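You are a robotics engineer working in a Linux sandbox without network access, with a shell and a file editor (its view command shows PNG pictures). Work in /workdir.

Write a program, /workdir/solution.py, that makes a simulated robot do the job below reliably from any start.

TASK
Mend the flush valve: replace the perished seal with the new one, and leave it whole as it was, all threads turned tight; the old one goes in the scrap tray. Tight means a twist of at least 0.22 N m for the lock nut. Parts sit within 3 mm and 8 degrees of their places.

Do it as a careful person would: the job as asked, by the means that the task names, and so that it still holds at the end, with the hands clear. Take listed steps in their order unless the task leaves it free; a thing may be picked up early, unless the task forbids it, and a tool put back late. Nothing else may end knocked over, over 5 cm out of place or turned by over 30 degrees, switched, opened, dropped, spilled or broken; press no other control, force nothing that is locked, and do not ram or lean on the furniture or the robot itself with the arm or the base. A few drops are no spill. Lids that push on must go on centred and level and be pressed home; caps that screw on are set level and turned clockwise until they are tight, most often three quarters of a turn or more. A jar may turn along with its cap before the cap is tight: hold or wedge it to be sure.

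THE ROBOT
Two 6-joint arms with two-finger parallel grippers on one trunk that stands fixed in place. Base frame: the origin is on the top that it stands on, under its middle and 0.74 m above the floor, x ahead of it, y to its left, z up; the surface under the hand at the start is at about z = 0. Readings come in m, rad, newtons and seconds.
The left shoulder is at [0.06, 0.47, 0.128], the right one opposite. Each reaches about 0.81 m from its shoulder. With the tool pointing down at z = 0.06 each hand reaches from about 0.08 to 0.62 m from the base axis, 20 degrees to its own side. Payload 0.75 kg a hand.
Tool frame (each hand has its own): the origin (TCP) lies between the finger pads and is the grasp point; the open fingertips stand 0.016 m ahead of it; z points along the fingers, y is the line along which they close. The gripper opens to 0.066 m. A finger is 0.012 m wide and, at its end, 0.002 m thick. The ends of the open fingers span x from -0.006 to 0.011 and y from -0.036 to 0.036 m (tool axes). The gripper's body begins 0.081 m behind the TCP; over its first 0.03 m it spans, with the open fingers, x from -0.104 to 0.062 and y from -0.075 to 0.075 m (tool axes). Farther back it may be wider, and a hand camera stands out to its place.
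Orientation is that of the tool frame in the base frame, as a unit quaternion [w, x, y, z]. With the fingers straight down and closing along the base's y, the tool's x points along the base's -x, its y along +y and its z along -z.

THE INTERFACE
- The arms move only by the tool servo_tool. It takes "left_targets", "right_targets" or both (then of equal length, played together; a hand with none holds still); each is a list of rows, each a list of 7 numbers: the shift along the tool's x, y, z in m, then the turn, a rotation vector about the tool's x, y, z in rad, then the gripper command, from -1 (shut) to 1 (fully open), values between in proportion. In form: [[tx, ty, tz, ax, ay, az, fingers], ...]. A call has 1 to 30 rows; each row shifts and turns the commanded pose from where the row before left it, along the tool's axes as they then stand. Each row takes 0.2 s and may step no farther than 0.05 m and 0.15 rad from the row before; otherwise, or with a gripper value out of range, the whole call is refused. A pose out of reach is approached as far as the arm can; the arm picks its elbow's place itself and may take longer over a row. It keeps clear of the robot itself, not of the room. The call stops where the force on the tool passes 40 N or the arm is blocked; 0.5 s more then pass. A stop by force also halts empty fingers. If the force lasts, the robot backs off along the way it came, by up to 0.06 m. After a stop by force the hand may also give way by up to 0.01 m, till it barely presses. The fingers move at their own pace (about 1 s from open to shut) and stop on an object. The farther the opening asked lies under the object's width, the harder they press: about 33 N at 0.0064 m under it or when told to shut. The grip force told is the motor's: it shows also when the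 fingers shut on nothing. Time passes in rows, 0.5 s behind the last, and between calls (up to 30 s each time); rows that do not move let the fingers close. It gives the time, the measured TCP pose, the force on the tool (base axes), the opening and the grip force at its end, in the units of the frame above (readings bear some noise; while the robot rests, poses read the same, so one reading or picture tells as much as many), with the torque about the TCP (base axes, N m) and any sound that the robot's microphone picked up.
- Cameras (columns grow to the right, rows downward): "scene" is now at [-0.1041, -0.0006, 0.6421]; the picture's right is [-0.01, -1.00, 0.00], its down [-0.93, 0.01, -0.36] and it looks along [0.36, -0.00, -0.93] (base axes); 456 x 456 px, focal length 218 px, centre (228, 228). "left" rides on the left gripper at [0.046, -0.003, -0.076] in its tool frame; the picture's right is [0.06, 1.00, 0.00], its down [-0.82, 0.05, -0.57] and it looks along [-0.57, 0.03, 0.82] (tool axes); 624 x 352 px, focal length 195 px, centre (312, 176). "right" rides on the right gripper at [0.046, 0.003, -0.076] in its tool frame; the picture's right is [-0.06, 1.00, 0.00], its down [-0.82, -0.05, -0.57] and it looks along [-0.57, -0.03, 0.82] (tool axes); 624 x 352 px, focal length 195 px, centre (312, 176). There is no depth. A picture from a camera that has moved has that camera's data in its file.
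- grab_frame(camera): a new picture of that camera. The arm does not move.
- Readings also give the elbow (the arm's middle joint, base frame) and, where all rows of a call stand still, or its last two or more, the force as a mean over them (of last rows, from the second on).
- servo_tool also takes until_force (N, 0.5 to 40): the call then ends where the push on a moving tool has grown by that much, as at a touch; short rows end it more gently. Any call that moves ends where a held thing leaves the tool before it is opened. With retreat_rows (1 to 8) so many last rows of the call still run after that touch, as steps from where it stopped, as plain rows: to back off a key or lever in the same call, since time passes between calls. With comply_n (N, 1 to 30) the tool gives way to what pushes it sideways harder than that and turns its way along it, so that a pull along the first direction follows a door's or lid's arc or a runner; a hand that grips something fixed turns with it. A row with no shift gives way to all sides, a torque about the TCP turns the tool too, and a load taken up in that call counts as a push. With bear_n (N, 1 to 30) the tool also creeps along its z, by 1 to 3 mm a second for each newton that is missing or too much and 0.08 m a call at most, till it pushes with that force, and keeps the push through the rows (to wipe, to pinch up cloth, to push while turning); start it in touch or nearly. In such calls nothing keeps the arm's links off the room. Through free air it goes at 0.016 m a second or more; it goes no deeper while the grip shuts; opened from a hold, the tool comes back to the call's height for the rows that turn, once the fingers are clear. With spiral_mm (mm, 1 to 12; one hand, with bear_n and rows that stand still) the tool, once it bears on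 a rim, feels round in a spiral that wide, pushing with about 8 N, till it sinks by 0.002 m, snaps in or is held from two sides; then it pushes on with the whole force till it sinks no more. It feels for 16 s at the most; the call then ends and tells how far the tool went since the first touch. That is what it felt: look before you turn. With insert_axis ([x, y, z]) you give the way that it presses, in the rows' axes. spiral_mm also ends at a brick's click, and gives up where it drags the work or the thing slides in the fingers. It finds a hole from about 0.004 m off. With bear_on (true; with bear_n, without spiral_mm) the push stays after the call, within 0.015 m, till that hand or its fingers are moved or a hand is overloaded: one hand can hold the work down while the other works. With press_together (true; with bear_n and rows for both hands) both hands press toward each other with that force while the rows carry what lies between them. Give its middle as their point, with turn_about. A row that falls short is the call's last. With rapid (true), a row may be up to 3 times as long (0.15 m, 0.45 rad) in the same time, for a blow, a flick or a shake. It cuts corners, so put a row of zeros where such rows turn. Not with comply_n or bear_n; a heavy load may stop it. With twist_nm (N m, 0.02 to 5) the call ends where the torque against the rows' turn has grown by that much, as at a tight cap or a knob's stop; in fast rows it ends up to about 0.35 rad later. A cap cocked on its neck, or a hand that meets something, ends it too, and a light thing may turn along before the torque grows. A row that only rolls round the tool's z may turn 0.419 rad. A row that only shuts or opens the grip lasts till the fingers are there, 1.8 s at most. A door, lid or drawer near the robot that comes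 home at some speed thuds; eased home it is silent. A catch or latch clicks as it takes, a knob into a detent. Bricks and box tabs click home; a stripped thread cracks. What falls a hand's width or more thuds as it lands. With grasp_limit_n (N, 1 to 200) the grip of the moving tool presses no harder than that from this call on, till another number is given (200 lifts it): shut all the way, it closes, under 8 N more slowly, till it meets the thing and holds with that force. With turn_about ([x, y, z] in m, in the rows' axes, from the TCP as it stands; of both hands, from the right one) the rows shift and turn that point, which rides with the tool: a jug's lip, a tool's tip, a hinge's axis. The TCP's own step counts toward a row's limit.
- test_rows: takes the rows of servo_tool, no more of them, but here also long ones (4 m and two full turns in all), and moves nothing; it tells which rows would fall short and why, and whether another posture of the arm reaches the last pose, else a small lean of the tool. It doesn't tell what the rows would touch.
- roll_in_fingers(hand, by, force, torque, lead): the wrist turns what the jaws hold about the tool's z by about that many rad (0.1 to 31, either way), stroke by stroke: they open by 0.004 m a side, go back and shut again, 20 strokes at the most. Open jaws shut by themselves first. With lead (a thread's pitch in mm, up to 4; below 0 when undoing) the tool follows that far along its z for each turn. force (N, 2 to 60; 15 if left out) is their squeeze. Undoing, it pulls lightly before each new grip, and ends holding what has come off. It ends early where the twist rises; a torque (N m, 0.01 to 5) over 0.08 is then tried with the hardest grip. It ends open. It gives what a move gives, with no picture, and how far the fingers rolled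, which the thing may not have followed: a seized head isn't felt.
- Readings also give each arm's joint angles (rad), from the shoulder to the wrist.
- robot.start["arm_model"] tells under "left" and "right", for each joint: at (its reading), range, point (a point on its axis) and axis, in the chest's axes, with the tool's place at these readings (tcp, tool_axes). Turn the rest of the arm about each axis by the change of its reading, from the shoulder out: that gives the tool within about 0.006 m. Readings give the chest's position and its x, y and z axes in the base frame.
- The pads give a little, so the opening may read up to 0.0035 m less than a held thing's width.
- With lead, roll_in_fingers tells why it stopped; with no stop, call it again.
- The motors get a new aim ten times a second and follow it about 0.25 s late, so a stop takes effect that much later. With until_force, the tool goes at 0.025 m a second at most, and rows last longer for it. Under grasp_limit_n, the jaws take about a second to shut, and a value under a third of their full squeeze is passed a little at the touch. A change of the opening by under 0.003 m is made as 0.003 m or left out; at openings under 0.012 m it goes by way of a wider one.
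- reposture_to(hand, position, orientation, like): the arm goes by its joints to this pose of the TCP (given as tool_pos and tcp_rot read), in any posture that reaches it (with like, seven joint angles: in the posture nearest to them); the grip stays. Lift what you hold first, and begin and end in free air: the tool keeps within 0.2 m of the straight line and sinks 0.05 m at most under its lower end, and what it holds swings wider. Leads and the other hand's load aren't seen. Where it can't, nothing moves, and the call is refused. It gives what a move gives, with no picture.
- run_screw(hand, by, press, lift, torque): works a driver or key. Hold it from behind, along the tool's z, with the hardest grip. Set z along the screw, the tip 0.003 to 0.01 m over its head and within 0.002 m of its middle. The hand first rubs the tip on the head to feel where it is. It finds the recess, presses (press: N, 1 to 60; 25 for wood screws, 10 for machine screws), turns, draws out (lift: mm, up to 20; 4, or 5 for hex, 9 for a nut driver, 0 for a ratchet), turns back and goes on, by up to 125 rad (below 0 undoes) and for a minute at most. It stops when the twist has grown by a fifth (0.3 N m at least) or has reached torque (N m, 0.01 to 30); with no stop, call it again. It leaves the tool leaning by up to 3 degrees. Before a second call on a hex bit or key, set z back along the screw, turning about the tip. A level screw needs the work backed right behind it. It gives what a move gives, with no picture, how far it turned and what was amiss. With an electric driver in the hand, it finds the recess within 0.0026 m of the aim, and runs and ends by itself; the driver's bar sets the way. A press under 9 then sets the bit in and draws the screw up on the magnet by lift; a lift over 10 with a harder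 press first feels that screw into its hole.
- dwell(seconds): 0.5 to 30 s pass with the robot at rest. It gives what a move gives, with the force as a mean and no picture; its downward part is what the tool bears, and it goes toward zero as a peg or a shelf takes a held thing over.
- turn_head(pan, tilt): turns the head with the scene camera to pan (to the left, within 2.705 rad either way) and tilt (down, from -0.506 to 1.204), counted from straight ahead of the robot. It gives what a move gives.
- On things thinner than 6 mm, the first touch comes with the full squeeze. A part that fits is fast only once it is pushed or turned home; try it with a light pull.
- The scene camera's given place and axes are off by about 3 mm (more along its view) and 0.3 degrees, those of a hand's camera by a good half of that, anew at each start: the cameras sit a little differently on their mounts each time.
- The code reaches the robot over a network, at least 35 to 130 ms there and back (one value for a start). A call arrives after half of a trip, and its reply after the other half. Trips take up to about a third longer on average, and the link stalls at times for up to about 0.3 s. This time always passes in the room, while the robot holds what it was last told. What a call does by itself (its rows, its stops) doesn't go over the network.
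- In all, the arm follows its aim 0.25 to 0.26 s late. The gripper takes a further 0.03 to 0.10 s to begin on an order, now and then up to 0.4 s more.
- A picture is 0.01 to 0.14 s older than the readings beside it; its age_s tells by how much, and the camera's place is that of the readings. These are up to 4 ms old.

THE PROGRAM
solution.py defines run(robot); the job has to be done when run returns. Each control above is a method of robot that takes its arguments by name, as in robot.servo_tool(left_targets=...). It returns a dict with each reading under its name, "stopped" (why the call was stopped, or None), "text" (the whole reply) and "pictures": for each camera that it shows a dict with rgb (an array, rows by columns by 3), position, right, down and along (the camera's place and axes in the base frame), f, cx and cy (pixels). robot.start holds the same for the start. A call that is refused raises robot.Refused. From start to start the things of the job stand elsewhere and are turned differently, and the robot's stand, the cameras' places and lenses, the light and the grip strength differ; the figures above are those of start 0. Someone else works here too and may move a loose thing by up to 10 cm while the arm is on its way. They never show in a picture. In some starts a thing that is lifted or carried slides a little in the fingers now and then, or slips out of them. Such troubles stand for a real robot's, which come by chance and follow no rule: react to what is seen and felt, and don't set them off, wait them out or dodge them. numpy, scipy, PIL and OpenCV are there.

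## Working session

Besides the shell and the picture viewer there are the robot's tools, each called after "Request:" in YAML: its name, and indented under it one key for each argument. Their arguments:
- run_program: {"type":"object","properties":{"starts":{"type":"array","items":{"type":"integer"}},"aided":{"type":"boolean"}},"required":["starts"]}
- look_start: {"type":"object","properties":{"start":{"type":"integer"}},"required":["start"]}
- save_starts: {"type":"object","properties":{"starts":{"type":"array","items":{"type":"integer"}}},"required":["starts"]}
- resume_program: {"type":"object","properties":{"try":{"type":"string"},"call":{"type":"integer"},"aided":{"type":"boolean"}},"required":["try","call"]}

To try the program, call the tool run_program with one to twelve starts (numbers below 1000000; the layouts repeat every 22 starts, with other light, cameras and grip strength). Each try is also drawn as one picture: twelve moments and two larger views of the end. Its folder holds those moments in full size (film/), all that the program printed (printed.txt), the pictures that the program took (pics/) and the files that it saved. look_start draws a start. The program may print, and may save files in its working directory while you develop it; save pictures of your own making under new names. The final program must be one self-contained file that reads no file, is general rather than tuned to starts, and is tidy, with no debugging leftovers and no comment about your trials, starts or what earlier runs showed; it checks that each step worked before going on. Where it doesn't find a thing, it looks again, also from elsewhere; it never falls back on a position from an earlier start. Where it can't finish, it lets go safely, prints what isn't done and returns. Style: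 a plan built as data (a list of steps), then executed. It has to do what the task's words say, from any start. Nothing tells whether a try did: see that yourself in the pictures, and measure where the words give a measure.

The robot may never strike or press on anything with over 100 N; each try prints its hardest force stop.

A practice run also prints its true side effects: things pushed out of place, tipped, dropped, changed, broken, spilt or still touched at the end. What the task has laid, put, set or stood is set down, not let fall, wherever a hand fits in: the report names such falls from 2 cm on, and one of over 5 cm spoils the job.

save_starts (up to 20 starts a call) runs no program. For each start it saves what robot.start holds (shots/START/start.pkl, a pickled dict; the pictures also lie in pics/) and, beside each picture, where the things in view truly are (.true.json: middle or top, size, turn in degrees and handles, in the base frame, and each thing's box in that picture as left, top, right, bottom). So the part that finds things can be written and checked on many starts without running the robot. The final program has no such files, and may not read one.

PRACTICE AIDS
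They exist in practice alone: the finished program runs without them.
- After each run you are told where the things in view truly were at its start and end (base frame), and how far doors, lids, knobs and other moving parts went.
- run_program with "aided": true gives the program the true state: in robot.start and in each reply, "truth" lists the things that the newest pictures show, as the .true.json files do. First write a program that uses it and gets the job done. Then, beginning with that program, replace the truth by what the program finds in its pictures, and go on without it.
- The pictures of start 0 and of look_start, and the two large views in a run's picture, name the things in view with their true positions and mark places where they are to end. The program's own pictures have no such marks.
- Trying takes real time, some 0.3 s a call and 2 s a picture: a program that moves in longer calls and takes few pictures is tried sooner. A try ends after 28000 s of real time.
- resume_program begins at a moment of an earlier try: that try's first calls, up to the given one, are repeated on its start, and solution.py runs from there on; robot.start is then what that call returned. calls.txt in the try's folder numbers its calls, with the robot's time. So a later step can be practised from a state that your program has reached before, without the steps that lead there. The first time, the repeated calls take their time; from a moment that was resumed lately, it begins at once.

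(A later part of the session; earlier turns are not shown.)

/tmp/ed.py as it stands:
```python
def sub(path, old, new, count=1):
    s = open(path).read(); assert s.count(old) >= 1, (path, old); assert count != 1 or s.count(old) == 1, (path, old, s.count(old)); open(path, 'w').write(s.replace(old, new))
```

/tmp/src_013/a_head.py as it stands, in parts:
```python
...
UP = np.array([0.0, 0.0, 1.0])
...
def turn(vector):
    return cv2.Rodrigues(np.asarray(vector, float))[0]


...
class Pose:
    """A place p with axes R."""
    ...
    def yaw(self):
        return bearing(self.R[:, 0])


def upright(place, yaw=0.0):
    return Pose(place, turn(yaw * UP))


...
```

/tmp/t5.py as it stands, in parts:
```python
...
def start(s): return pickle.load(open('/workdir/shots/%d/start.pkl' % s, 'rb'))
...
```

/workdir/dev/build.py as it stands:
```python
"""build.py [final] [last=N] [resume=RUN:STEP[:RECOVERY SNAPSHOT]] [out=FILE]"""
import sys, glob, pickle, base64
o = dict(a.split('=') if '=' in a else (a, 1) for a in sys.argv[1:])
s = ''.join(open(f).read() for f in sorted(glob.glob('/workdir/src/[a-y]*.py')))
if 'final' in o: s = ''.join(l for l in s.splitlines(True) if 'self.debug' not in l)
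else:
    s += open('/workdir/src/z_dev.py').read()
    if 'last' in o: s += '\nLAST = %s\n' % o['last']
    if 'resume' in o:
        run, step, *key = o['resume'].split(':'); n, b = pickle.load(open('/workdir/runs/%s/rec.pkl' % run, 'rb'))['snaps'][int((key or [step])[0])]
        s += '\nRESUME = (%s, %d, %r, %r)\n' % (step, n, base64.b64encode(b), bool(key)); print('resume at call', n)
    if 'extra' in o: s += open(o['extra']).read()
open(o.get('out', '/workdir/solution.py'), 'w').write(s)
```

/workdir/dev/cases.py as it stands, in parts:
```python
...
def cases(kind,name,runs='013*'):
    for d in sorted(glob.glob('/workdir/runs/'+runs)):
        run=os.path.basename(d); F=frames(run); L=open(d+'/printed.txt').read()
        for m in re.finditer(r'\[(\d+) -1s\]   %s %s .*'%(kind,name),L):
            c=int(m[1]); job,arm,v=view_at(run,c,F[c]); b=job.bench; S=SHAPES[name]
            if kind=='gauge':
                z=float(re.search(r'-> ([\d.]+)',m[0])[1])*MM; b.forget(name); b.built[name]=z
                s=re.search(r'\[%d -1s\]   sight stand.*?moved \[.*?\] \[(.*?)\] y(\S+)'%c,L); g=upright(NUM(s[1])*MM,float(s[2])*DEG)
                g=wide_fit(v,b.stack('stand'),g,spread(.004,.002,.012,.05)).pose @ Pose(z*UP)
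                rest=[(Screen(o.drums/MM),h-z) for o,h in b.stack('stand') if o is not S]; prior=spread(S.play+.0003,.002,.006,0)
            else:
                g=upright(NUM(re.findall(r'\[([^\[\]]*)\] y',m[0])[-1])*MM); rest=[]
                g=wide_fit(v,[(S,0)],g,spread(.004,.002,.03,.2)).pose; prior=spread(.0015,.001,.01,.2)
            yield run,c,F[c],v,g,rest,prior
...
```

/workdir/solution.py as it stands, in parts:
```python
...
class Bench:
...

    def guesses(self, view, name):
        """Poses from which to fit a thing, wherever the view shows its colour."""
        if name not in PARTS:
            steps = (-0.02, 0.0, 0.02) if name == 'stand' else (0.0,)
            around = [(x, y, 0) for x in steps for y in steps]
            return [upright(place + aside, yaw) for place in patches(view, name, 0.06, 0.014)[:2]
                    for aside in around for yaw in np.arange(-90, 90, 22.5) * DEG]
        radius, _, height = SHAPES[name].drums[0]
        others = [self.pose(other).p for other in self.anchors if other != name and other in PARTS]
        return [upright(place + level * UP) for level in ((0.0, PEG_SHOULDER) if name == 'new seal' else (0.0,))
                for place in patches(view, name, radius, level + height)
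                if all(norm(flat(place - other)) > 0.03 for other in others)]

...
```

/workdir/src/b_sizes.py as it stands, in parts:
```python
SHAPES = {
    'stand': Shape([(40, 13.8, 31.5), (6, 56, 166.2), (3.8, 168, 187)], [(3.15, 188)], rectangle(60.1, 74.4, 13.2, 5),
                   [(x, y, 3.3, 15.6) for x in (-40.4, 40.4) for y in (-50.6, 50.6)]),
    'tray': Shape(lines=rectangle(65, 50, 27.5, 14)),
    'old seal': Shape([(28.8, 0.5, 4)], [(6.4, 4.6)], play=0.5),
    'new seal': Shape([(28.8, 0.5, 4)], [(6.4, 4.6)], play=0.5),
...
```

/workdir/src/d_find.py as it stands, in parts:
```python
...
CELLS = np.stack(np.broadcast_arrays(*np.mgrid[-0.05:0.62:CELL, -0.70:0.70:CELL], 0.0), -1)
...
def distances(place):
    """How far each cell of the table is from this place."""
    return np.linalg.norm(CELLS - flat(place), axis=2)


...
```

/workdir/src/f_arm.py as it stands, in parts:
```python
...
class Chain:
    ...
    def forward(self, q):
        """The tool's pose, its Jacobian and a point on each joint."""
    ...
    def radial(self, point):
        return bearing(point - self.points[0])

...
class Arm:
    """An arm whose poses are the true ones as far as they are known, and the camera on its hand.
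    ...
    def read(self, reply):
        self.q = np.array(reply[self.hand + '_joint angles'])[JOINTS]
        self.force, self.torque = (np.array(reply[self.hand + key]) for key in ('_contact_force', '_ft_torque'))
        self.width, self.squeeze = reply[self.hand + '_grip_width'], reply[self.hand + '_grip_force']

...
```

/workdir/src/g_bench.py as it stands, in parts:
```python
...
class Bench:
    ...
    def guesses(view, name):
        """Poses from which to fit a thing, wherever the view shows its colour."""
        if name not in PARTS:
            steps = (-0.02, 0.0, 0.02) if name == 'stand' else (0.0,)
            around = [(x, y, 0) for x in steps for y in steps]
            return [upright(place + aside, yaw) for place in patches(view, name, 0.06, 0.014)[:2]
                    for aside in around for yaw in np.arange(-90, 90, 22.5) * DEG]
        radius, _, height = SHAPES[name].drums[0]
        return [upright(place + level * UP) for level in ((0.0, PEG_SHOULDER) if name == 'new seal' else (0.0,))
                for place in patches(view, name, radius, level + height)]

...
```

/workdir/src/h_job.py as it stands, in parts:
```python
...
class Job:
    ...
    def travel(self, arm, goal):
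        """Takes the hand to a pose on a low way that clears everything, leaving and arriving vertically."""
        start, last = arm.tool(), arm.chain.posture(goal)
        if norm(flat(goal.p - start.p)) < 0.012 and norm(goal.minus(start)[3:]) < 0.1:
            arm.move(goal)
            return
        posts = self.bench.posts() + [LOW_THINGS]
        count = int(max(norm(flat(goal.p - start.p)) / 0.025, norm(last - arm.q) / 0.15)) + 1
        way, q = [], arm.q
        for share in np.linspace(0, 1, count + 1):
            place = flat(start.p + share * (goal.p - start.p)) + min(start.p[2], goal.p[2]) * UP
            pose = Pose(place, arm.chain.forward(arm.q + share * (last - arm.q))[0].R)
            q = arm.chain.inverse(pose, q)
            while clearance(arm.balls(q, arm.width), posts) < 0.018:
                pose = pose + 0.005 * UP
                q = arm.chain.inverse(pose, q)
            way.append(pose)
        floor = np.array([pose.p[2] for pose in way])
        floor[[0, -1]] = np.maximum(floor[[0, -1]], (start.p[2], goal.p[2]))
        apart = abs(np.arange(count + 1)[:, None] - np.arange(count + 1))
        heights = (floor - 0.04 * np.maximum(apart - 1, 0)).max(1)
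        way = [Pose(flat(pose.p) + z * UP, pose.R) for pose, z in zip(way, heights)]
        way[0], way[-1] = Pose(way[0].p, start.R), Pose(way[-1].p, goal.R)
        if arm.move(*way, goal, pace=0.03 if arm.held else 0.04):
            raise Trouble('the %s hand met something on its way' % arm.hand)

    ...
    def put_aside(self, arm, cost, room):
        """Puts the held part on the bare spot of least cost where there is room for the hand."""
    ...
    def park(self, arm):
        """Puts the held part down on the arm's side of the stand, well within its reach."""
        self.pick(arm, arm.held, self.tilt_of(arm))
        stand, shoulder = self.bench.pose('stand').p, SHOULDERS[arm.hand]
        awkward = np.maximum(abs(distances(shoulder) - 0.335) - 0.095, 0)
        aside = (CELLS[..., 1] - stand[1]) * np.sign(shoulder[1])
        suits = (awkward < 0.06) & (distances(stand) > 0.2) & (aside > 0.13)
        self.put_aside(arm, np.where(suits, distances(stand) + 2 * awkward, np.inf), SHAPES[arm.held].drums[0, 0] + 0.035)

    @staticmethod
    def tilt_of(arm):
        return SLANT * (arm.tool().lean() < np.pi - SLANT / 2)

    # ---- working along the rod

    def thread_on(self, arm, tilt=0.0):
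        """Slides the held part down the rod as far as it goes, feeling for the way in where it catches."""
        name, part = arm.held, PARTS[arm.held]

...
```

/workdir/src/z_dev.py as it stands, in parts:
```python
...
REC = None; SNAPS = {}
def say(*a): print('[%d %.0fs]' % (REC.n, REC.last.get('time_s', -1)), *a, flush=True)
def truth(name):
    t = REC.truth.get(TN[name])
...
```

```bash
cd /workdir; export OMP_NUM_THREADS=1 OPENBLAS_NUM_THREADS=1; cat > /tmp/e6.py <<'E'
exec(open('/tmp/ed.py').read())
A, J, S, B, D = 'src/f_arm.py', 'src/h_job.py', 'src/b_sizes.py', 'src/g_bench.py', 'src/d_find.py'
sub(J, """            pose = Pose(place, arm.chain.forward(arm.q + share * (last - arm.q))[0].R)
""", """            between = arm.chain.forward(arm.q + share * (last - arm.q))[0]
            pose = Pose(place, turn((arm.chain.radial(place) - arm.chain.radial(between.p)) * UP) @ between.R)
""")
sub(J, """        suits = (awkward < 0.06) & (distances(stand) > 0.2) & (aside > 0.13)
        self.put_aside(arm, np.where(suits, distances(stand) + 2 * awkward, np.inf), SHAPES[arm.held].drums[0, 0] + 0.035)
""", """        suits = (awkward < 0.06) & (distances(stand) > 0.2) & (aside > 0.13) & (CELLS[..., 0] > 0.12)
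        cost = np.where(suits, distances(stand) + 2 * awkward, np.inf)
        self.put_aside(arm, cost, SHAPES[arm.held].drums[0, 0] + 0.035)
""")
sub(B, """        return [upright(place + level * UP) for level in""", """        yaw = self.pose(name).yaw() if name in self.anchors else 0.0
        return [upright(place + level * UP, yaw) for level in""")
sub(B, "    @staticmethod\n    def guesses(view, name):", "    def guesses(self, view, name):")
E
python3 /tmp/e6.py; G="RESULT\|MOCK\|While\|Not done\|Error\|File\|The valve"
(python3 dev/mock.py 7,13,16 slips="{'tube':[0.01,9,0.1],'new seal':[0.05]}" | grep "$G" > /tmp/o1; python3 dev/mock.py 10,11,14,15,17 | grep "$G" >> /tmp/o1) & (python3 dev/mock.py 4 moves="{'stand':(0.2,0),'new seal':(0.15,0),'tray':(0.2,0),'cage':(0.12,280)}"; python3 dev/mock.py 6,18,19,20,21,9,12 ) | grep "$G" > /tmp/o2; wait; cat /tmp/o1 /tmp/o2 | grep -v "The valve"
```

```text
MOCK: tube fell 13 mm
While trying to take off the tube: the tube slipped out of the fingers.
MOCK: new seal fell 89 mm
While trying to put on the new seal: the new seal slipped out of the fingers.
MOCK: tube fell 51 mm
While trying to put on the tube: the tube slipped out of the fingers.
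RESULT 7 hard 18 t 594 mast 19@3 table 20@9 things 10@6 cage yaw -1 old seal [-1.2  0.8  3. ]
MOCK: tube fell 14 mm
While trying to take off the tube: the tube slipped out of the fingers.
MOCK: new seal fell 65 mm
While trying to put on the new seal: the new seal slipped out of the fingers.
MOCK: tube fell 51 mm
While trying to put on the tube: the tube slipped out of the fingers.
RESULT 13 hard 5 t 554 mast 68@14 table 19@9 things 11@11 cage yaw 0 old seal [-1.7  1.   3. ]
MOCK: tube fell 13 mm
While trying to take off the tube: the tube slipped out of the fingers.
MOCK: new seal fell 78 mm
While trying to put on the new seal: the new seal slipped out of the fingers.
MOCK: tube fell 50 mm
While trying to put on the tube: the tube slipped out of the fingers.
RESULT 16 hard 6 t 580 mast 20@3 table 18@9 things 11@11 cage yaw 1 old seal [0.1 0.1 3. ]
RESULT 10 hard 6 t 504 mast 59@8 table 23@8 things 10@6 cage yaw -0 old seal [-0.6  1.   3. ]
RESULT 11 hard 9 t 533 mast 20@3 table 21@8 things 11@6 cage yaw 1 old seal [-1.5 -0.6  3. ]
RESULT 14 hard 7 t 537 mast 21@14 table 20@8 things 11@11 cage yaw 2 old seal [-0.4 -0.7  3. ]
RESULT 15 hard 7 t 530 mast 20@3 table 21@8 things 12@6 cage yaw 0 old seal [-0.9  0.5  3. ]
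RESULT 17 hard 6 t 518 mast 68@3 table 21@8 things 11@8 cage yaw 0 old seal [-1.5  0.5  3. ]
MOCK: moved stand
While trying to unscrew the nut and take it off: the stand is not where it was.
MOCK: moved new seal
MOCK: moved tray
MOCK: moved cage
RESULT 4 hard 10 t 547 mast 53@3 table 20@8 things 11@6 cage yaw -2 old seal [-0.9  0.4  3. ]
RESULT 6 hard 16 t 527 mast 20@3 table 20@8 things 11@6 cage yaw 1 old seal [-0.9  0.4  3. ]
RESULT 18 hard 14 t 538 mast 19@3 table 23@8 things 11@11 cage yaw 1 old seal [-0.9  0.3  3. ]
RESULT 19 hard 9 t 505 mast 67@3 table 20@8 things 11@11 cage yaw -0 old seal [-0.4 -0.5  3. ]
RESULT 20 hard 6 t 520 mast 34@14 table 19@8 things 10@6 cage yaw -120 old seal [-0.3 -0.3  3. ]
RESULT 21 hard 16 t 511 mast 68@3 table 19@8 things 11@11 cage yaw 0 old seal [-0.8 -0.3  3. ]
While trying to put on the float: the float does not go down the rod.
RESULT 9 hard 16 t 569 mast 19@3 table 19@8 things 11@6 cage yaw -0 old seal [-0.3 -0.6  3. ]
RESULT 12 hard 17 t 518 mast 35@14 table 21@8 things 11@6 cage yaw -120 old seal [-1.7 -0.1  3. ]
```

```bash
cd /workdir; export OMP_NUM_THREADS=1 OPENBLAS_NUM_THREADS=1; cat > /tmp/e7.py <<'E'
exec(open('/tmp/ed.py').read())
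Z='src/z_dev.py'
sub(Z, "def say(*a): print('[%d %.0fs]' % (REC.n, REC.last.get('time_s', -1)), *a, flush=True)\n", """_print = print
def print(*a):
    if not globals().get('OFFLINE'):
        with open('log.txt', 'a') as f: _print(*a, file=f)
    if globals().get('OFFLINE') or not str(a[0]).startswith('['): _print(*a)
def say(*a): print('[%d %.0fs]' % (REC.n, REC.last.get('time_s', -1)), *a)
""")
E
python3 /tmp/e7.py
for d in runs/01[23]*; do cp $d/printed.txt $d/log.txt; done; sed -i 's/printed.txt/log.txt/g' dev/*.py
cat > /tmp/x_regrip.py <<'E'

_askew = Arm.askew
FORCED = {}
def askew(s):
    if s.held == 'new seal' and int(s.robot.start['pictures']['scene']['rgb'].sum()) % 2 == 0:
        if FORCED.setdefault('hold', s.first_hold) is s.first_hold: say('FORCED askew'); return True
    return _askew(s)
Arm.askew = askew
E
python3 dev/build.py extra=/tmp/x_regrip.py; sed 's/^subprocess.run(\[.*out\])/subprocess.run(["python3", "\/workdir\/dev\/build.py", "out=" + out, "extra=\/tmp\/x_regrip.py"])/' dev/mock.py > /tmp/mock2.py;  G="RESULT\|MOCK\|While\|Not done\|Error\|File\|FORCED"; for n in 0 3; do python3 /tmp/mock2.py $n | grep "$G"; done > /tmp/o1 & for n in 12 5; do python3 /tmp/mock2.py $n | grep "$G"; done; wait; cat /tmp/o1; cp -r src /tmp/src_014
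```

```text
[227 265s] FORCED askew
While trying to put on the new seal: the new seal has shifted in the fingers.
[228 265s] FORCED askew
While trying to put on the cage: the cage does not go down the rod.
RESULT 12 hard 17 t 573 mast 35@14 table 19@9 things 11@11 cage yaw -120 old seal [-1.7 -0.1  3. ]
[224 273s] FORCED askew
While trying to put on the new seal: the new seal has shifted in the fingers.
[225 273s] FORCED askew
RESULT 5 hard 8 t 564 mast 20@3 table 20@9 things 10@6 cage yaw 0 old seal [-0.9  0.3  3. ]
RESULT 0 hard 18 t 538 mast 20@3 table 20@8 things 10@6 cage yaw 0 old seal [-0.6 -0.2  3. ]
[229 264s] FORCED askew
While trying to put on the new seal: the new seal has shifted in the fingers.
[230 264s] FORCED askew
RESULT 3 hard 16 t 558 mast 38@3 table 20@9 things 11@6 cage yaw 4 old seal [-0.1 -1.3  3. ]
```

Request:
run_program:
  starts: [99,103,105,106,107,108,109,110,111,113,117,120]
  aided: true

```text
start 99: the program ran to its end; ended at 580 s after 443 calls; force stops 0; side effects: none; picture: runs/014_start99/film.png
truly, at the start (base frame, m): new seal middle [0.107, 0.032, 0.026], turned 116.0 degrees; valve cage middle [0.035, -0.15, 0.074], turned 90.0 degrees; half-flush float middle [0.035, -0.15, 0.126], turned 90.0 degrees; valve head middle [0.035, -0.15, 0.163], turned 90.0 degrees; lock nut middle [0.035, -0.15, 0.18], turned 90.0 degrees; scrap tray top [0.122, 0.198, 0.003], turned 100.0 degrees; filter mat middle [0.23, -0.57, 0.008], turned 93.0 degrees
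truly, at the end (base frame, m): new seal middle [0.036, -0.149, 0.058], turned 125.0 degrees; valve cage middle [0.036, -0.15, 0.074], turned 90.0 degrees; half-flush float middle [0.036, -0.149, 0.126], turned 89.0 degrees; valve head middle [0.035, -0.15, 0.163], turned 89.0 degrees; lock nut middle [0.035, -0.15, 0.18], turned -61.0 degrees; perished seal middle [0.12, 0.204, 0.005], turned 129.0 degrees; scrap tray top [0.121, 0.202, 0.003], turned 101.0 degrees; filter mat middle [0.23, -0.57, 0.008], turned 93.0 degrees; scrap tray middle [0.121, 0.202, 0.014], turned 101.0 degrees
The valve has its new seal and its nut is tight; the old seal is in the scrap tray.

start 103: the program ran to its end; ended at 650 s after 546 calls; force stops 0; side effects: none; picture: runs/014_start103/film.png
truly, at the start (base frame, m): new seal middle [0.177, -0.074, 0.026], turned 78.0 degrees; valve cage middle [0.035, -0.15, 0.074], turned 90.0 degrees; half-flush float middle [0.035, -0.15, 0.126], turned 90.0 degrees; valve head middle [0.035, -0.15, 0.163], turned 90.0 degrees; lock nut middle [0.035, -0.15, 0.18], turned 90.0 degrees; scrap tray top [0.156, 0.214, 0.003], turned 88.0 degrees; filter mat middle [0.23, -0.57, 0.008], turned 93.0 degrees; scrap tray middle [0.156, 0.214, 0.014], turned 88.0 degrees
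truly, at the end (base frame, m): valve cage middle [0.035, -0.149, 0.074], turned 90.0 degrees; half-flush float middle [0.036, -0.148, 0.126], turned 90.0 degrees; valve head middle [0.035, -0.15, 0.163], turned 83.0 degrees; lock nut middle [0.035, -0.149, 0.18], turned -55.0 degrees; perished seal middle [0.156, 0.217, 0.005], turned 121.0 degrees; scrap tray top [0.156, 0.216, 0.003], turned 88.0 degrees; filter mat middle [0.23, -0.57, 0.008], turned 93.0 degrees; scrap tray middle [0.156, 0.216, 0.014], turned 88.0 degrees
While trying to screw the nut on tight: the nut does not get tight.
The valve has its new seal and its nut is tight; the old seal is in the scrap tray.

start 105: the program ran to its end; ended at 615 s after 462 calls; force stops 0; side effects: none; picture: runs/014_start105/film.png
truly, at the start (base frame, m): new seal middle [0.156, 0.051, 0.026], turned 112.0 degrees; valve cage middle [0.135, -0.15, 0.074], turned 90.0 degrees; half-flush float middle [0.135, -0.15, 0.126], turned 90.0 degrees; valve head middle [0.135, -0.15, 0.163], turned 90.0 degrees; lock nut middle [0.135, -0.15, 0.18], turned 90.0 degrees; scrap tray top [0.187, 0.199, 0.003], turned 80.0 degrees; filter mat middle [0.33, -0.57, 0.008], turned 93.0 degrees; flush valve stand middle [0.135, -0.15, 0.094], turned 90.0 degrees; scrap tray middle [0.187, 0.199, 0.014], turned 80.0 degrees
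truly, at the end (base frame, m): new seal middle [0.135, -0.149, 0.058], turned 123.0 degrees; valve cage middle [0.135, -0.15, 0.074], turned 88.0 degrees; half-flush float middle [0.135, -0.151, 0.126], turned 87.0 degrees; valve head middle [0.135, -0.151, 0.163], turned 89.0 degrees; lock nut middle [0.135, -0.15, 0.18], turned -52.0 degrees; perished seal middle [0.187, 0.2, 0.005], turned 133.0 degrees; scrap tray top [0.187, 0.199, 0.003], turned 80.0 degrees; filter mat middle [0.33, -0.57, 0.008], turned 93.0 degrees; scrap tray middle [0.187, 0.199, 0.014], turned 80.0 degrees; flush valve stand middle [0.135, -0.15, 0.094], turned 90.0 degrees; spare peg middle [0.02, 0.27, 0.018], turned 90.0 degrees
The valve has its new seal and its nut is tight; the old seal is in the scrap tray.

start 106: the program ran to its end; ended at 643 s after 468 calls; force stops 0; side effects: none; picture: runs/014_start106/film.png
truly, at the start (base frame, m): new seal middle [0.189, -0.081, 0.026], turned 91.0 degrees; valve cage middle [0.035, -0.15, 0.074], turned 90.0 degrees; half-flush float middle [0.035, -0.15, 0.126], turned 90.0 degrees; valve head middle [0.035, -0.15, 0.163], turned 90.0 degrees; lock nut middle [0.035, -0.15, 0.18], turned 90.0 degrees; scrap tray top [0.091, 0.19, 0.003], turned 78.0 degrees; filter mat middle [0.23, -0.57, 0.008], turned 93.0 degrees; seal peg middle [0.189, -0.081, 0.018], turned 91.0 degrees
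truly, at the end (base frame, m): valve cage middle [0.037, -0.149, 0.074], turned 91.0 degrees; half-flush float middle [0.038, -0.149, 0.126], turned 91.0 degrees; valve head middle [0.036, -0.149, 0.163], turned 91.0 degrees; lock nut middle [0.036, -0.149, 0.18], turned -61.0 degrees; perished seal middle [0.092, 0.191, 0.005], turned 114.0 degrees; scrap tray top [0.091, 0.19, 0.003], turned 78.0 degrees; filter mat middle [0.23, -0.57, 0.008], turned 93.0 degrees; scrap tray middle [0.091, 0.19, 0.014], turned 78.0 degrees
While trying to put on the new seal: the new seal has shifted in the fingers.
The valve has its new seal and its nut is tight; the old seal is in the scrap tray.

start 107: the program ran to its end; ended at 630 s after 476 calls; force stops 0; side effects: none; picture: runs/014_start107/film.png
truly, at the start (base frame, m): new seal middle [0.111, -0.011, 0.026], turned 128.0 degrees; valve cage middle [0.135, -0.15, 0.074], turned 90.0 degrees; half-flush float middle [0.135, -0.15, 0.126], turned 90.0 degrees; valve head middle [0.135, -0.15, 0.163], turned 90.0 degrees; lock nut middle [0.135, -0.15, 0.18], turned 90.0 degrees; scrap tray top [0.251, 0.178, 0.003], turned 93.0 degrees; flush valve stand middle [0.135, -0.15, 0.094], turned 90.0 degrees; filter mat middle [0.33, -0.57, 0.008], turned 93.0 degrees; scrap tray middle [0.251, 0.178, 0.014], turned 93.0 degrees
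truly, at the end (base frame, m): new seal middle [0.135, -0.149, 0.058], turned 151.0 degrees; lift tube middle [0.136, -0.15, 0.111], turned 36.0 degrees; valve cage middle [0.399, -0.303, 0.04], turned 38.0 degrees; half-flush float middle [0.136, -0.151, 0.084], turned 94.0 degrees; valve head middle [0.314, -0.282, 0.01], turned 51.0 degrees; lock nut middle [0.246, -0.317, 0.007], turned 94.0 degrees; perished seal middle [0.251, 0.179, 0.005], turned 144.0 degrees; scrap tray top [0.251, 0.178, 0.003], turned 93.0 degrees; filter mat middle [0.33, -0.57, 0.008], turned 93.0 degrees; scrap tray middle [0.251, 0.178, 0.014], turned 93.0 degrees; flush valve stand middle [0.135, -0.15, 0.094], turned 90.0 degrees; spare peg middle [0.02, 0.27, 0.018], turned 90.0 degrees
While trying to put on the new seal: the new seal has shifted in the fingers.
While trying to put on the tube: the tube has shifted in the fingers.
While trying to put on the cage: the cage slipped out of the fingers.
While trying to put on the float: the float is not home.
While trying to put on the float: the float was not found.
While trying to put on the float: the float was not found.
While trying to put on the float: the float was not found.
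While trying to put on the float: the float was not found.
While trying to put on the float: the float was not found.
Not done: put on the float; put on the head; screw the nut on tight.

start 108: the program ran to its end; ended at 607 s after 467 calls; force stops 0; side effects: none; picture: runs/014_start108/film.png
truly, at the start (base frame, m): new seal middle [0.11, 0.129, 0.026], turned 122.0 degrees; valve cage middle [0.135, -0.1, 0.074], turned 90.0 degrees; half-flush float middle [0.135, -0.1, 0.126], turned 90.0 degrees; valve head middle [0.135, -0.1, 0.163], turned 90.0 degrees; lock nut middle [0.135, -0.1, 0.18], turned 90.0 degrees; scrap tray top [0.207, 0.271, 0.003], turned 92.0 degrees; flush valve stand middle [0.135, -0.1, 0.094], turned 90.0 degrees; seal peg middle [0.11, 0.129, 0.018], turned 122.0 degrees; scrap tray middle [0.207, 0.271, 0.014], turned 92.0 degrees; spare peg middle [0.02, 0.32, 0.018], turned 90.0 degrees
truly, at the end (base frame, m): valve cage middle [0.135, -0.099, 0.074], turned -31.0 degrees; half-flush float middle [0.135, -0.1, 0.126], turned 88.0 degrees; valve head middle [0.134, -0.1, 0.163], turned 87.0 degrees; lock nut middle [0.135, -0.1, 0.18], turned -52.0 degrees; perished seal middle [0.208, 0.277, 0.005], turned 138.0 degrees; scrap tray top [0.207, 0.275, 0.003], turned 93.0 degrees; filter mat middle [0.33, -0.52, 0.008], turned 93.0 degrees; scrap tray middle [0.207, 0.275, 0.014], turned 93.0 degrees; spare peg middle [0.02, 0.32, 0.018], turned 90.0 degrees
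The valve has its new seal and its nut is tight; the old seal is in the scrap tray.

start 109: the program ran to its end; ended at 601 s after 482 calls; force stops 0; side effects: none; picture: runs/014_start109/film.png
truly, at the start (base frame, m): new seal middle [0.239, -0.019, 0.026], turned 108.0 degrees; valve cage middle [0.135, -0.15, 0.074], turned 90.0 degrees; half-flush float middle [0.135, -0.15, 0.126], turned 90.0 degrees; valve head middle [0.135, -0.15, 0.163], turned 90.0 degrees; lock nut middle [0.135, -0.15, 0.18], turned 90.0 degrees; scrap tray top [0.213, 0.214, 0.003], turned 80.0 degrees; flush valve stand middle [0.135, -0.15, 0.094], turned 90.0 degrees; scrap tray middle [0.213, 0.214, 0.014], turned 80.0 degrees; filter mat middle [0.33, -0.57, 0.008], turned 93.0 degrees; seal peg middle [0.239, -0.019, 0.018], turned 108.0 degrees
truly, at the end (base frame, m): valve cage middle [0.136, -0.149, 0.074], turned 89.0 degrees; half-flush float middle [0.137, -0.149, 0.126], turned 89.0 degrees; valve head middle [0.135, -0.15, 0.163], turned 90.0 degrees; lock nut middle [0.135, -0.15, 0.18], turned -53.0 degrees; perished seal middle [0.213, 0.214, 0.005], turned 110.0 degrees; scrap tray top [0.213, 0.214, 0.003], turned 80.0 degrees; filter mat middle [0.33, -0.57, 0.008], turned 93.0 degrees; scrap tray middle [0.213, 0.214, 0.014], turned 80.0 degrees; flush valve stand middle [0.135, -0.15, 0.094], turned 90.0 degrees; spare peg middle [0.02, 0.27, 0.018], turned 90.0 degrees
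While trying to put on the new seal: the new seal has shifted in the fingers.
The valve has its new seal and its nut is tight; the old seal is in the scrap tray.

start 110: the program ran to its end; ended at 615 s after 451 calls; force stops 0; side effects: none; picture: runs/014_start110/film.png
truly, at the start (base frame, m): new seal middle [0.182, -0.066, 0.026], turned 61.0 degrees; valve cage middle [0.035, -0.15, 0.074], turned 90.0 degrees; half-flush float middle [0.035, -0.15, 0.126], turned 90.0 degrees; valve head middle [0.035, -0.15, 0.163], turned 90.0 degrees; lock nut middle [0.035, -0.15, 0.18], turned 90.0 degrees; scrap tray top [0.173, 0.067, 0.003], turned 74.0 degrees; filter mat middle [0.23, -0.57, 0.008], turned 93.0 degrees
truly, at the end (base frame, m): new seal middle [0.036, -0.15, 0.058], turned 111.0 degrees; valve cage middle [0.035, -0.15, 0.074], turned 93.0 degrees; half-flush float middle [0.037, -0.149, 0.126], turned 91.0 degrees; valve head middle [0.035, -0.149, 0.163], turned 94.0 degrees; lock nut middle [0.035, -0.15, 0.18], turned -62.0 degrees; perished seal middle [0.172, 0.069, 0.005], turned 103.0 degrees; scrap tray top [0.173, 0.067, 0.003], turned 74.0 degrees; filter mat middle [0.23, -0.57, 0.008], turned 93.0 degrees
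The valve has its new seal and its nut is tight; the old seal is in the scrap tray.

start 111: the program ran to its end; ended at 589 s after 459 calls; force stops 0; side effects: none; picture: runs/014_start111/film.png
truly, at the start (base frame, m): new seal middle [0.102, 0.02, 0.026], turned 104.0 degrees; valve cage middle [0.035, -0.15, 0.074], turned 90.0 degrees; half-flush float middle [0.035, -0.15, 0.126], turned 90.0 degrees; valve head middle [0.035, -0.15, 0.163], turned 90.0 degrees; lock nut middle [0.035, -0.15, 0.18], turned 90.0 degrees; scrap tray top [0.088, 0.157, 0.003], turned -7.0 degrees; filter mat middle [0.23, -0.57, 0.008], turned 93.0 degrees; flush valve stand middle [0.035, -0.15, 0.094], turned 90.0 degrees
truly, at the end (base frame, m): new seal middle [0.034, -0.151, 0.058], turned 143.0 degrees; valve cage middle [0.034, -0.151, 0.074], turned 93.0 degrees; half-flush float middle [0.033, -0.15, 0.126], turned 93.0 degrees; valve head middle [0.033, -0.151, 0.163], turned 94.0 degrees; lock nut middle [0.033, -0.151, 0.18], turned -57.0 degrees; perished seal middle [0.085, 0.157, 0.005], turned 25.0 degrees; scrap tray top [0.085, 0.157, 0.003], turned -7.0 degrees; filter mat middle [0.23, -0.57, 0.008], turned 93.0 degrees
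The valve has its new seal and its nut is tight; the old seal is in the scrap tray.

start 113: the program ran to its end; ended at 598 s after 458 calls; force stops 0; side effects: none; picture: runs/014_start113/film.png
truly, at the start (base frame, m): new seal middle [0.179, 0.066, 0.026], turned 53.0 degrees; valve cage middle [0.085, -0.15, 0.074], turned 90.0 degrees; half-flush float middle [0.085, -0.15, 0.126], turned 90.0 degrees; valve head middle [0.085, -0.15, 0.163], turned 90.0 degrees; lock nut middle [0.085, -0.15, 0.18], turned 90.0 degrees; scrap tray top [0.103, 0.221, 0.003], turned 81.0 degrees; filter mat middle [0.28, -0.57, 0.008], turned 93.0 degrees; flush valve stand middle [0.085, -0.15, 0.094], turned 90.0 degrees
truly, at the end (base frame, m): new seal middle [0.085, -0.149, 0.058], turned 70.0 degrees; valve cage middle [0.085, -0.15, 0.074], turned 88.0 degrees; half-flush float middle [0.085, -0.149, 0.126], turned 90.0 degrees; valve head middle [0.085, -0.15, 0.163], turned 91.0 degrees; lock nut middle [0.085, -0.15, 0.18], turned -61.0 degrees; perished seal middle [0.103, 0.225, 0.005], turned 123.0 degrees; scrap tray top [0.103, 0.225, 0.003], turned 81.0 degrees; filter mat middle [0.28, -0.57, 0.008], turned 93.0 degrees; scrap tray middle [0.103, 0.225, 0.014], turned 81.0 degrees
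While trying to put on the new seal: the new seal has shifted in the fingers.
The valve has its new seal and its nut is tight; the old seal is in the scrap tray.

start 117: the program ran to its end; ended at 560 s after 283 calls; force stops 0; side effects: none; picture: runs/014_start117/film.png
truly, at the start (base frame, m): new seal middle [0.156, -0.064, 0.026], turned 80.0 degrees; valve cage middle [0.035, -0.15, 0.074], turned 90.0 degrees; half-flush float middle [0.035, -0.15, 0.126], turned 90.0 degrees; valve head middle [0.035, -0.15, 0.163], turned 90.0 degrees; lock nut middle [0.035, -0.15, 0.18], turned 90.0 degrees; scrap tray top [0.166, 0.156, 0.003], turned 82.0 degrees; filter mat middle [0.23, -0.57, 0.008], turned 93.0 degrees
truly, at the end (base frame, m): new seal middle [0.156, -0.064, 0.026], turned 80.0 degrees; lift tube middle [0.035, -0.15, 0.111], turned 90.0 degrees; valve cage middle [0.035, -0.15, 0.074], turned 90.0 degrees; half-flush float middle [0.125, -0.224, 0.019], turned 112.0 degrees; valve head middle [0.285, -0.279, 0.01], turned 111.0 degrees; lock nut middle [0.208, -0.279, 0.007], turned 72.0 degrees; scrap tray top [0.166, 0.156, 0.003], turned 82.0 degrees; filter mat middle [0.23, -0.57, 0.008], turned 93.0 degrees
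While trying to take off the float: the float slipped out of the fingers.
While trying to take off the float: the float could not be made out.
While trying to take off the float: the float could not be made out.
While trying to take off the float: the float could not be made out.
While trying to take off the float: the float could not be made out.
While trying to take off the float: the float could not be made out.
Not done: take off the float; take off the cage; take off the tube; put the old seal in the scrap tray; put on the new seal; put on the tube; put on the cage; put on the float; put on the head; screw the nut on tight.

start 120: the program ran to its end; ended at 573 s after 446 calls; force stops 0; side effects: none; picture: runs/014_start120/film.png
truly, at the start (base frame, m): new seal middle [0.259, 0.019, 0.026], turned 77.0 degrees; valve cage middle [0.135, -0.15, 0.074], turned 90.0 degrees; half-flush float middle [0.135, -0.15, 0.126], turned 90.0 degrees; valve head middle [0.135, -0.15, 0.163], turned 90.0 degrees; lock nut middle [0.135, -0.15, 0.18], turned 90.0 degrees; scrap tray top [0.049, 0.148, 0.003], turned 87.0 degrees; filter mat middle [0.33, -0.57, 0.008], turned 93.0 degrees; flush valve stand middle [0.135, -0.15, 0.094], turned 90.0 degrees
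truly, at the end (base frame, m): new seal middle [0.135, -0.149, 0.058], turned 86.0 degrees; valve cage middle [0.135, -0.15, 0.074], turned 91.0 degrees; half-flush float middle [0.135, -0.15, 0.126], turned 91.0 degrees; valve head middle [0.136, -0.15, 0.163], turned 91.0 degrees; lock nut middle [0.135, -0.15, 0.18], turned -46.0 degrees; perished seal middle [0.048, 0.15, 0.005], turned 123.0 degrees; scrap tray top [0.049, 0.148, 0.003], turned 87.0 degrees; filter mat middle [0.33, -0.57, 0.008], turned 93.0 degrees; flush valve stand middle [0.135, -0.15, 0.094], turned 90.0 degrees; spare peg middle [0.02, 0.27, 0.018], turned 90.0 degrees
The valve has its new seal and its nut is tight; the old seal is in the scrap tray.
```

```bash
cd /workdir; grep -n "EASED\|SOUND\|FORCED\|left the tool" runs/014*/log.txt | cut -c1-170; awk '/STEP 5/,0' runs/014_start117/log.txt | head -42 | cut -c1-190
```

```text
runs/014_start106/log.txt:230:[230 -1s] FORCED askew
runs/014_start106/log.txt:234:[231 -1s] FORCED askew
runs/014_start107/log.txt:242:[248 -1s] FORCED askew
runs/014_start107/log.txt:246:[249 -1s] FORCED askew
runs/014_start107/log.txt:342:[338 424s] STOPPED stopped in row 4 (right hand): the held thing left the tool; the commanded pose is now the measured one
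runs/014_start109/log.txt:248:[251 -1s] FORCED askew
runs/014_start109/log.txt:252:[252 -1s] FORCED askew
runs/014_start113/log.txt:233:[230 -1s] FORCED askew
runs/014_start113/log.txt:237:[231 -1s] FORCED askew
runs/014_start117/log.txt:115:[123 165s] STOPPED stopped in row 13 (right hand): the held thing left the tool; the commanded pose is now the measured one
[109 -1s] STEP 5 take off the float real 661 offsets [-5.3 -4.4 11.6 15.5 -1.7  7. ]
[110 152s]   move [  35.7 -150.4  230. ] miss [-1.7  0.1 -7.4] F [ 1.1 -4.4 -3.4] 
[111 -1s]   sight stand True ov0.97 sh0.73 su0 n557 moved [ 0.5 -0.1  0.3] [  36.1 -150.5    0.5] y0 t0.0 T(35 -150 0 y90 t0)
[112 153s]   move [  36.2 -150.6  160.5] miss [ 1.2 -2.4  0. ] F [-1.1  0.1  3.4] 
[113 -1s]   sight stand True ov0.94 sh0.67 su1 n515 moved [-0.4  0.3  0.4] [  35.8 -150.3    0.5] y0 t0.0 T(35 -150 0 y90 t0)
[114 154s]   move [  35.9 -150.4  135.5] miss [ 0.1  0.8 -0.1] F [ 0.3 -0.1  2.9] 
[115 -1s]   sight stand True ov0.91 sh0.68 su1 n492 moved [-0.1  0.2  0.1] [  35.8 -150.1    0.5] y0 t0.1 T(35 -150 0 y90 t0)
[115 -1s]   settle 0 calls [ 0.2  0.6 -0.2] -> [ 0.2  0.6 -0.2] lean [ 0.8 -6.4  1.4]
[116 156s]   take float w 0.0536 gf 32.5 F [ 0.5 -2.7  2.7] T [24.  6. -3.]
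[117 157s]   move [  35.5 -150.3  155.3] miss [-0.3  0.1 -0.9] F [-0.4  0.2 -4.1] foot 134.2
[118 -1s]   load float ov0.51 sh0.31 su10 n97 grip [ 0.6 -0.3 19.4] [-4.3 -0.7] [  34.8 -150.8  135. ] y0 t4.4 T(35 -150 134 y90 t0)
[119 160s]   move [  36.3 -149.7  229.9] miss [0.  1.4 1.2] F [-1.8 -0.2 -3.6] foot 211.8
[120 -1s]   load float ov0.37 sh0.20 su12 n100 grip [ 0.  -0.4 20.7] [0.3 0.2] [  36.5 -148.7  210.5] y0 t0.4 T(35 -148 211 y90 t0)
[121 162s]   move [  36.4 -148.3  261.2] miss [-0.6 -0.6 -1.6] F [ 1.4 -5.2 -4.4] foot 239.0
[122 -1s]   load float ov0.99 sh0.68 su0 n105 grip [-0.  -0.4 20.7] [0.3 0.2] [  35.9 -149.3  238.9] y0 t0.4 T(35 -148 239 y91 t0)
[123 165s] STOPPED stopped in row 13 (right hand): the held thing left the tool; the commanded pose is now the measured one
While trying to take off the float: the float slipped out of the fingers.
[123 165s] RECOVER float snapshot 100
[125 167s]   move [ 140.9 -240.3  130. ] miss [0.2 0.3 1.7] F [-1.3  1.2 -2.6] 
[127 170s]   move [  35.9 -150.3  233.5] miss [-1.7  1.  -3.5] F [ 0.6 -5.  -2.9] 
[128 -1s]   sight stand True ov0.93 sh0.60 su1 n567 moved [ 0.1  0.4 -0.7] [  35.8 -149.8    0.5] y0 t0.0 T(35 -150 0 y90 t0)
[128 -1s]   gauge float False ov0.44 sh0.19 su1 n104 z 114.0 -> 114.0 T(125 -224 -2 y112 t16)
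[128 -1s]   gauge float False ov0.44 sh0.19 su1 n104 z 114.0 -> 114.0 T(125 -224 -2 y112 t16)
[129 175s]   move [ 300.1 -423.   320. ] miss [ 4.8 -3.4 -2.4] F [-4.9  0.2 -4.4] 
[131 -1s]   search float True [ 132.3 -230.7    0. ] y0 t0.0 T(125 -224 -2 y112 t16)
[133 183s]   move [ 132.3 -230.7   66. ] miss [-2.7  0.6  1.5] F [-0.9 -5.5 -0.4] 
[134 -1s]   sight float False ov0.16 sh0.09 su1 n125 moved [0. 0. 0.] [ 132.3 -230.7    0. ] y0 t0.0 T(125 -224 -2 y112 t16)
[134 -1s]   search float True [ 123.5 -225.7    0. ] y1 t0.0 T(125 -224 -2 y112 t16)
[136 193s]   move [ 123.5 -225.7   66. ] miss [-3.  -1.4  0.9] F [-0.2 -4.9 -0.9] 
[137 -1s]   sight float False ov0.47 sh0.29 su7 n126 moved [0. 0. 0.] [ 123.5 -225.7    0. ] y1 t0.0 T(125 -224 -2 y112 t16)
[137 -1s]   search float False  T(125 -224 -2 y112 t16)
[138 199s]   move [ 300.1 -423.   320. ] miss [ 0.1 -1.7 -2.2] F [-4.8 -0.4 -5.2] 
[140 -1s]   search float True [ 132.4 -230.7    0. ] y1 t0.0 T(125 -224 -2 y112 t16)
[142 207s]   move [ 132.4 -230.7   66. ] miss [0.4 2.2 1.7] F [-1.7 -4.6  0.8] 
[143 -1s]   sight float False ov0.17 sh0.09 su1 n126 moved [0. 0. 0.] [ 132.4 -230.7    0. ] y1 t0.0 T(125 -224 -2 y112 t16)
[143 -1s]   search float True [ 124.3 -225.8    0. ] y4 t0.0 T(125 -224 -2 y112 t16)
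[145 217s]   move [ 124.3 -225.8   66. ] miss [-1.  -0.7 -0.6] F [-0.7 -3.4  0.2] 
[146 -1s]   sight float False ov0.50 sh0.37 su16 n125 moved [0. 0. 0.] [ 124.3 -225.8    0. ] y4 t0.0 T(125 -224 -2 y112 t16)
[146 -1s]   search float False  T(125 -224 -2 y112 t16)
[147 224s]   move [ 300.1 -423.   320. ] miss [-0.4  0.3 -1. ] F [-4.6  0.6 -5.2] 
[149 -1s]   search float True [ 132.5 -230.8    0. ] y4 t0.0 T(125 -224 -2 y112 t16)
[151 232s]   move [ 132.5 -230.8   66. ] miss [0.1 1.9 2.5] F [-1.2 -5.3 -0.5] 
```

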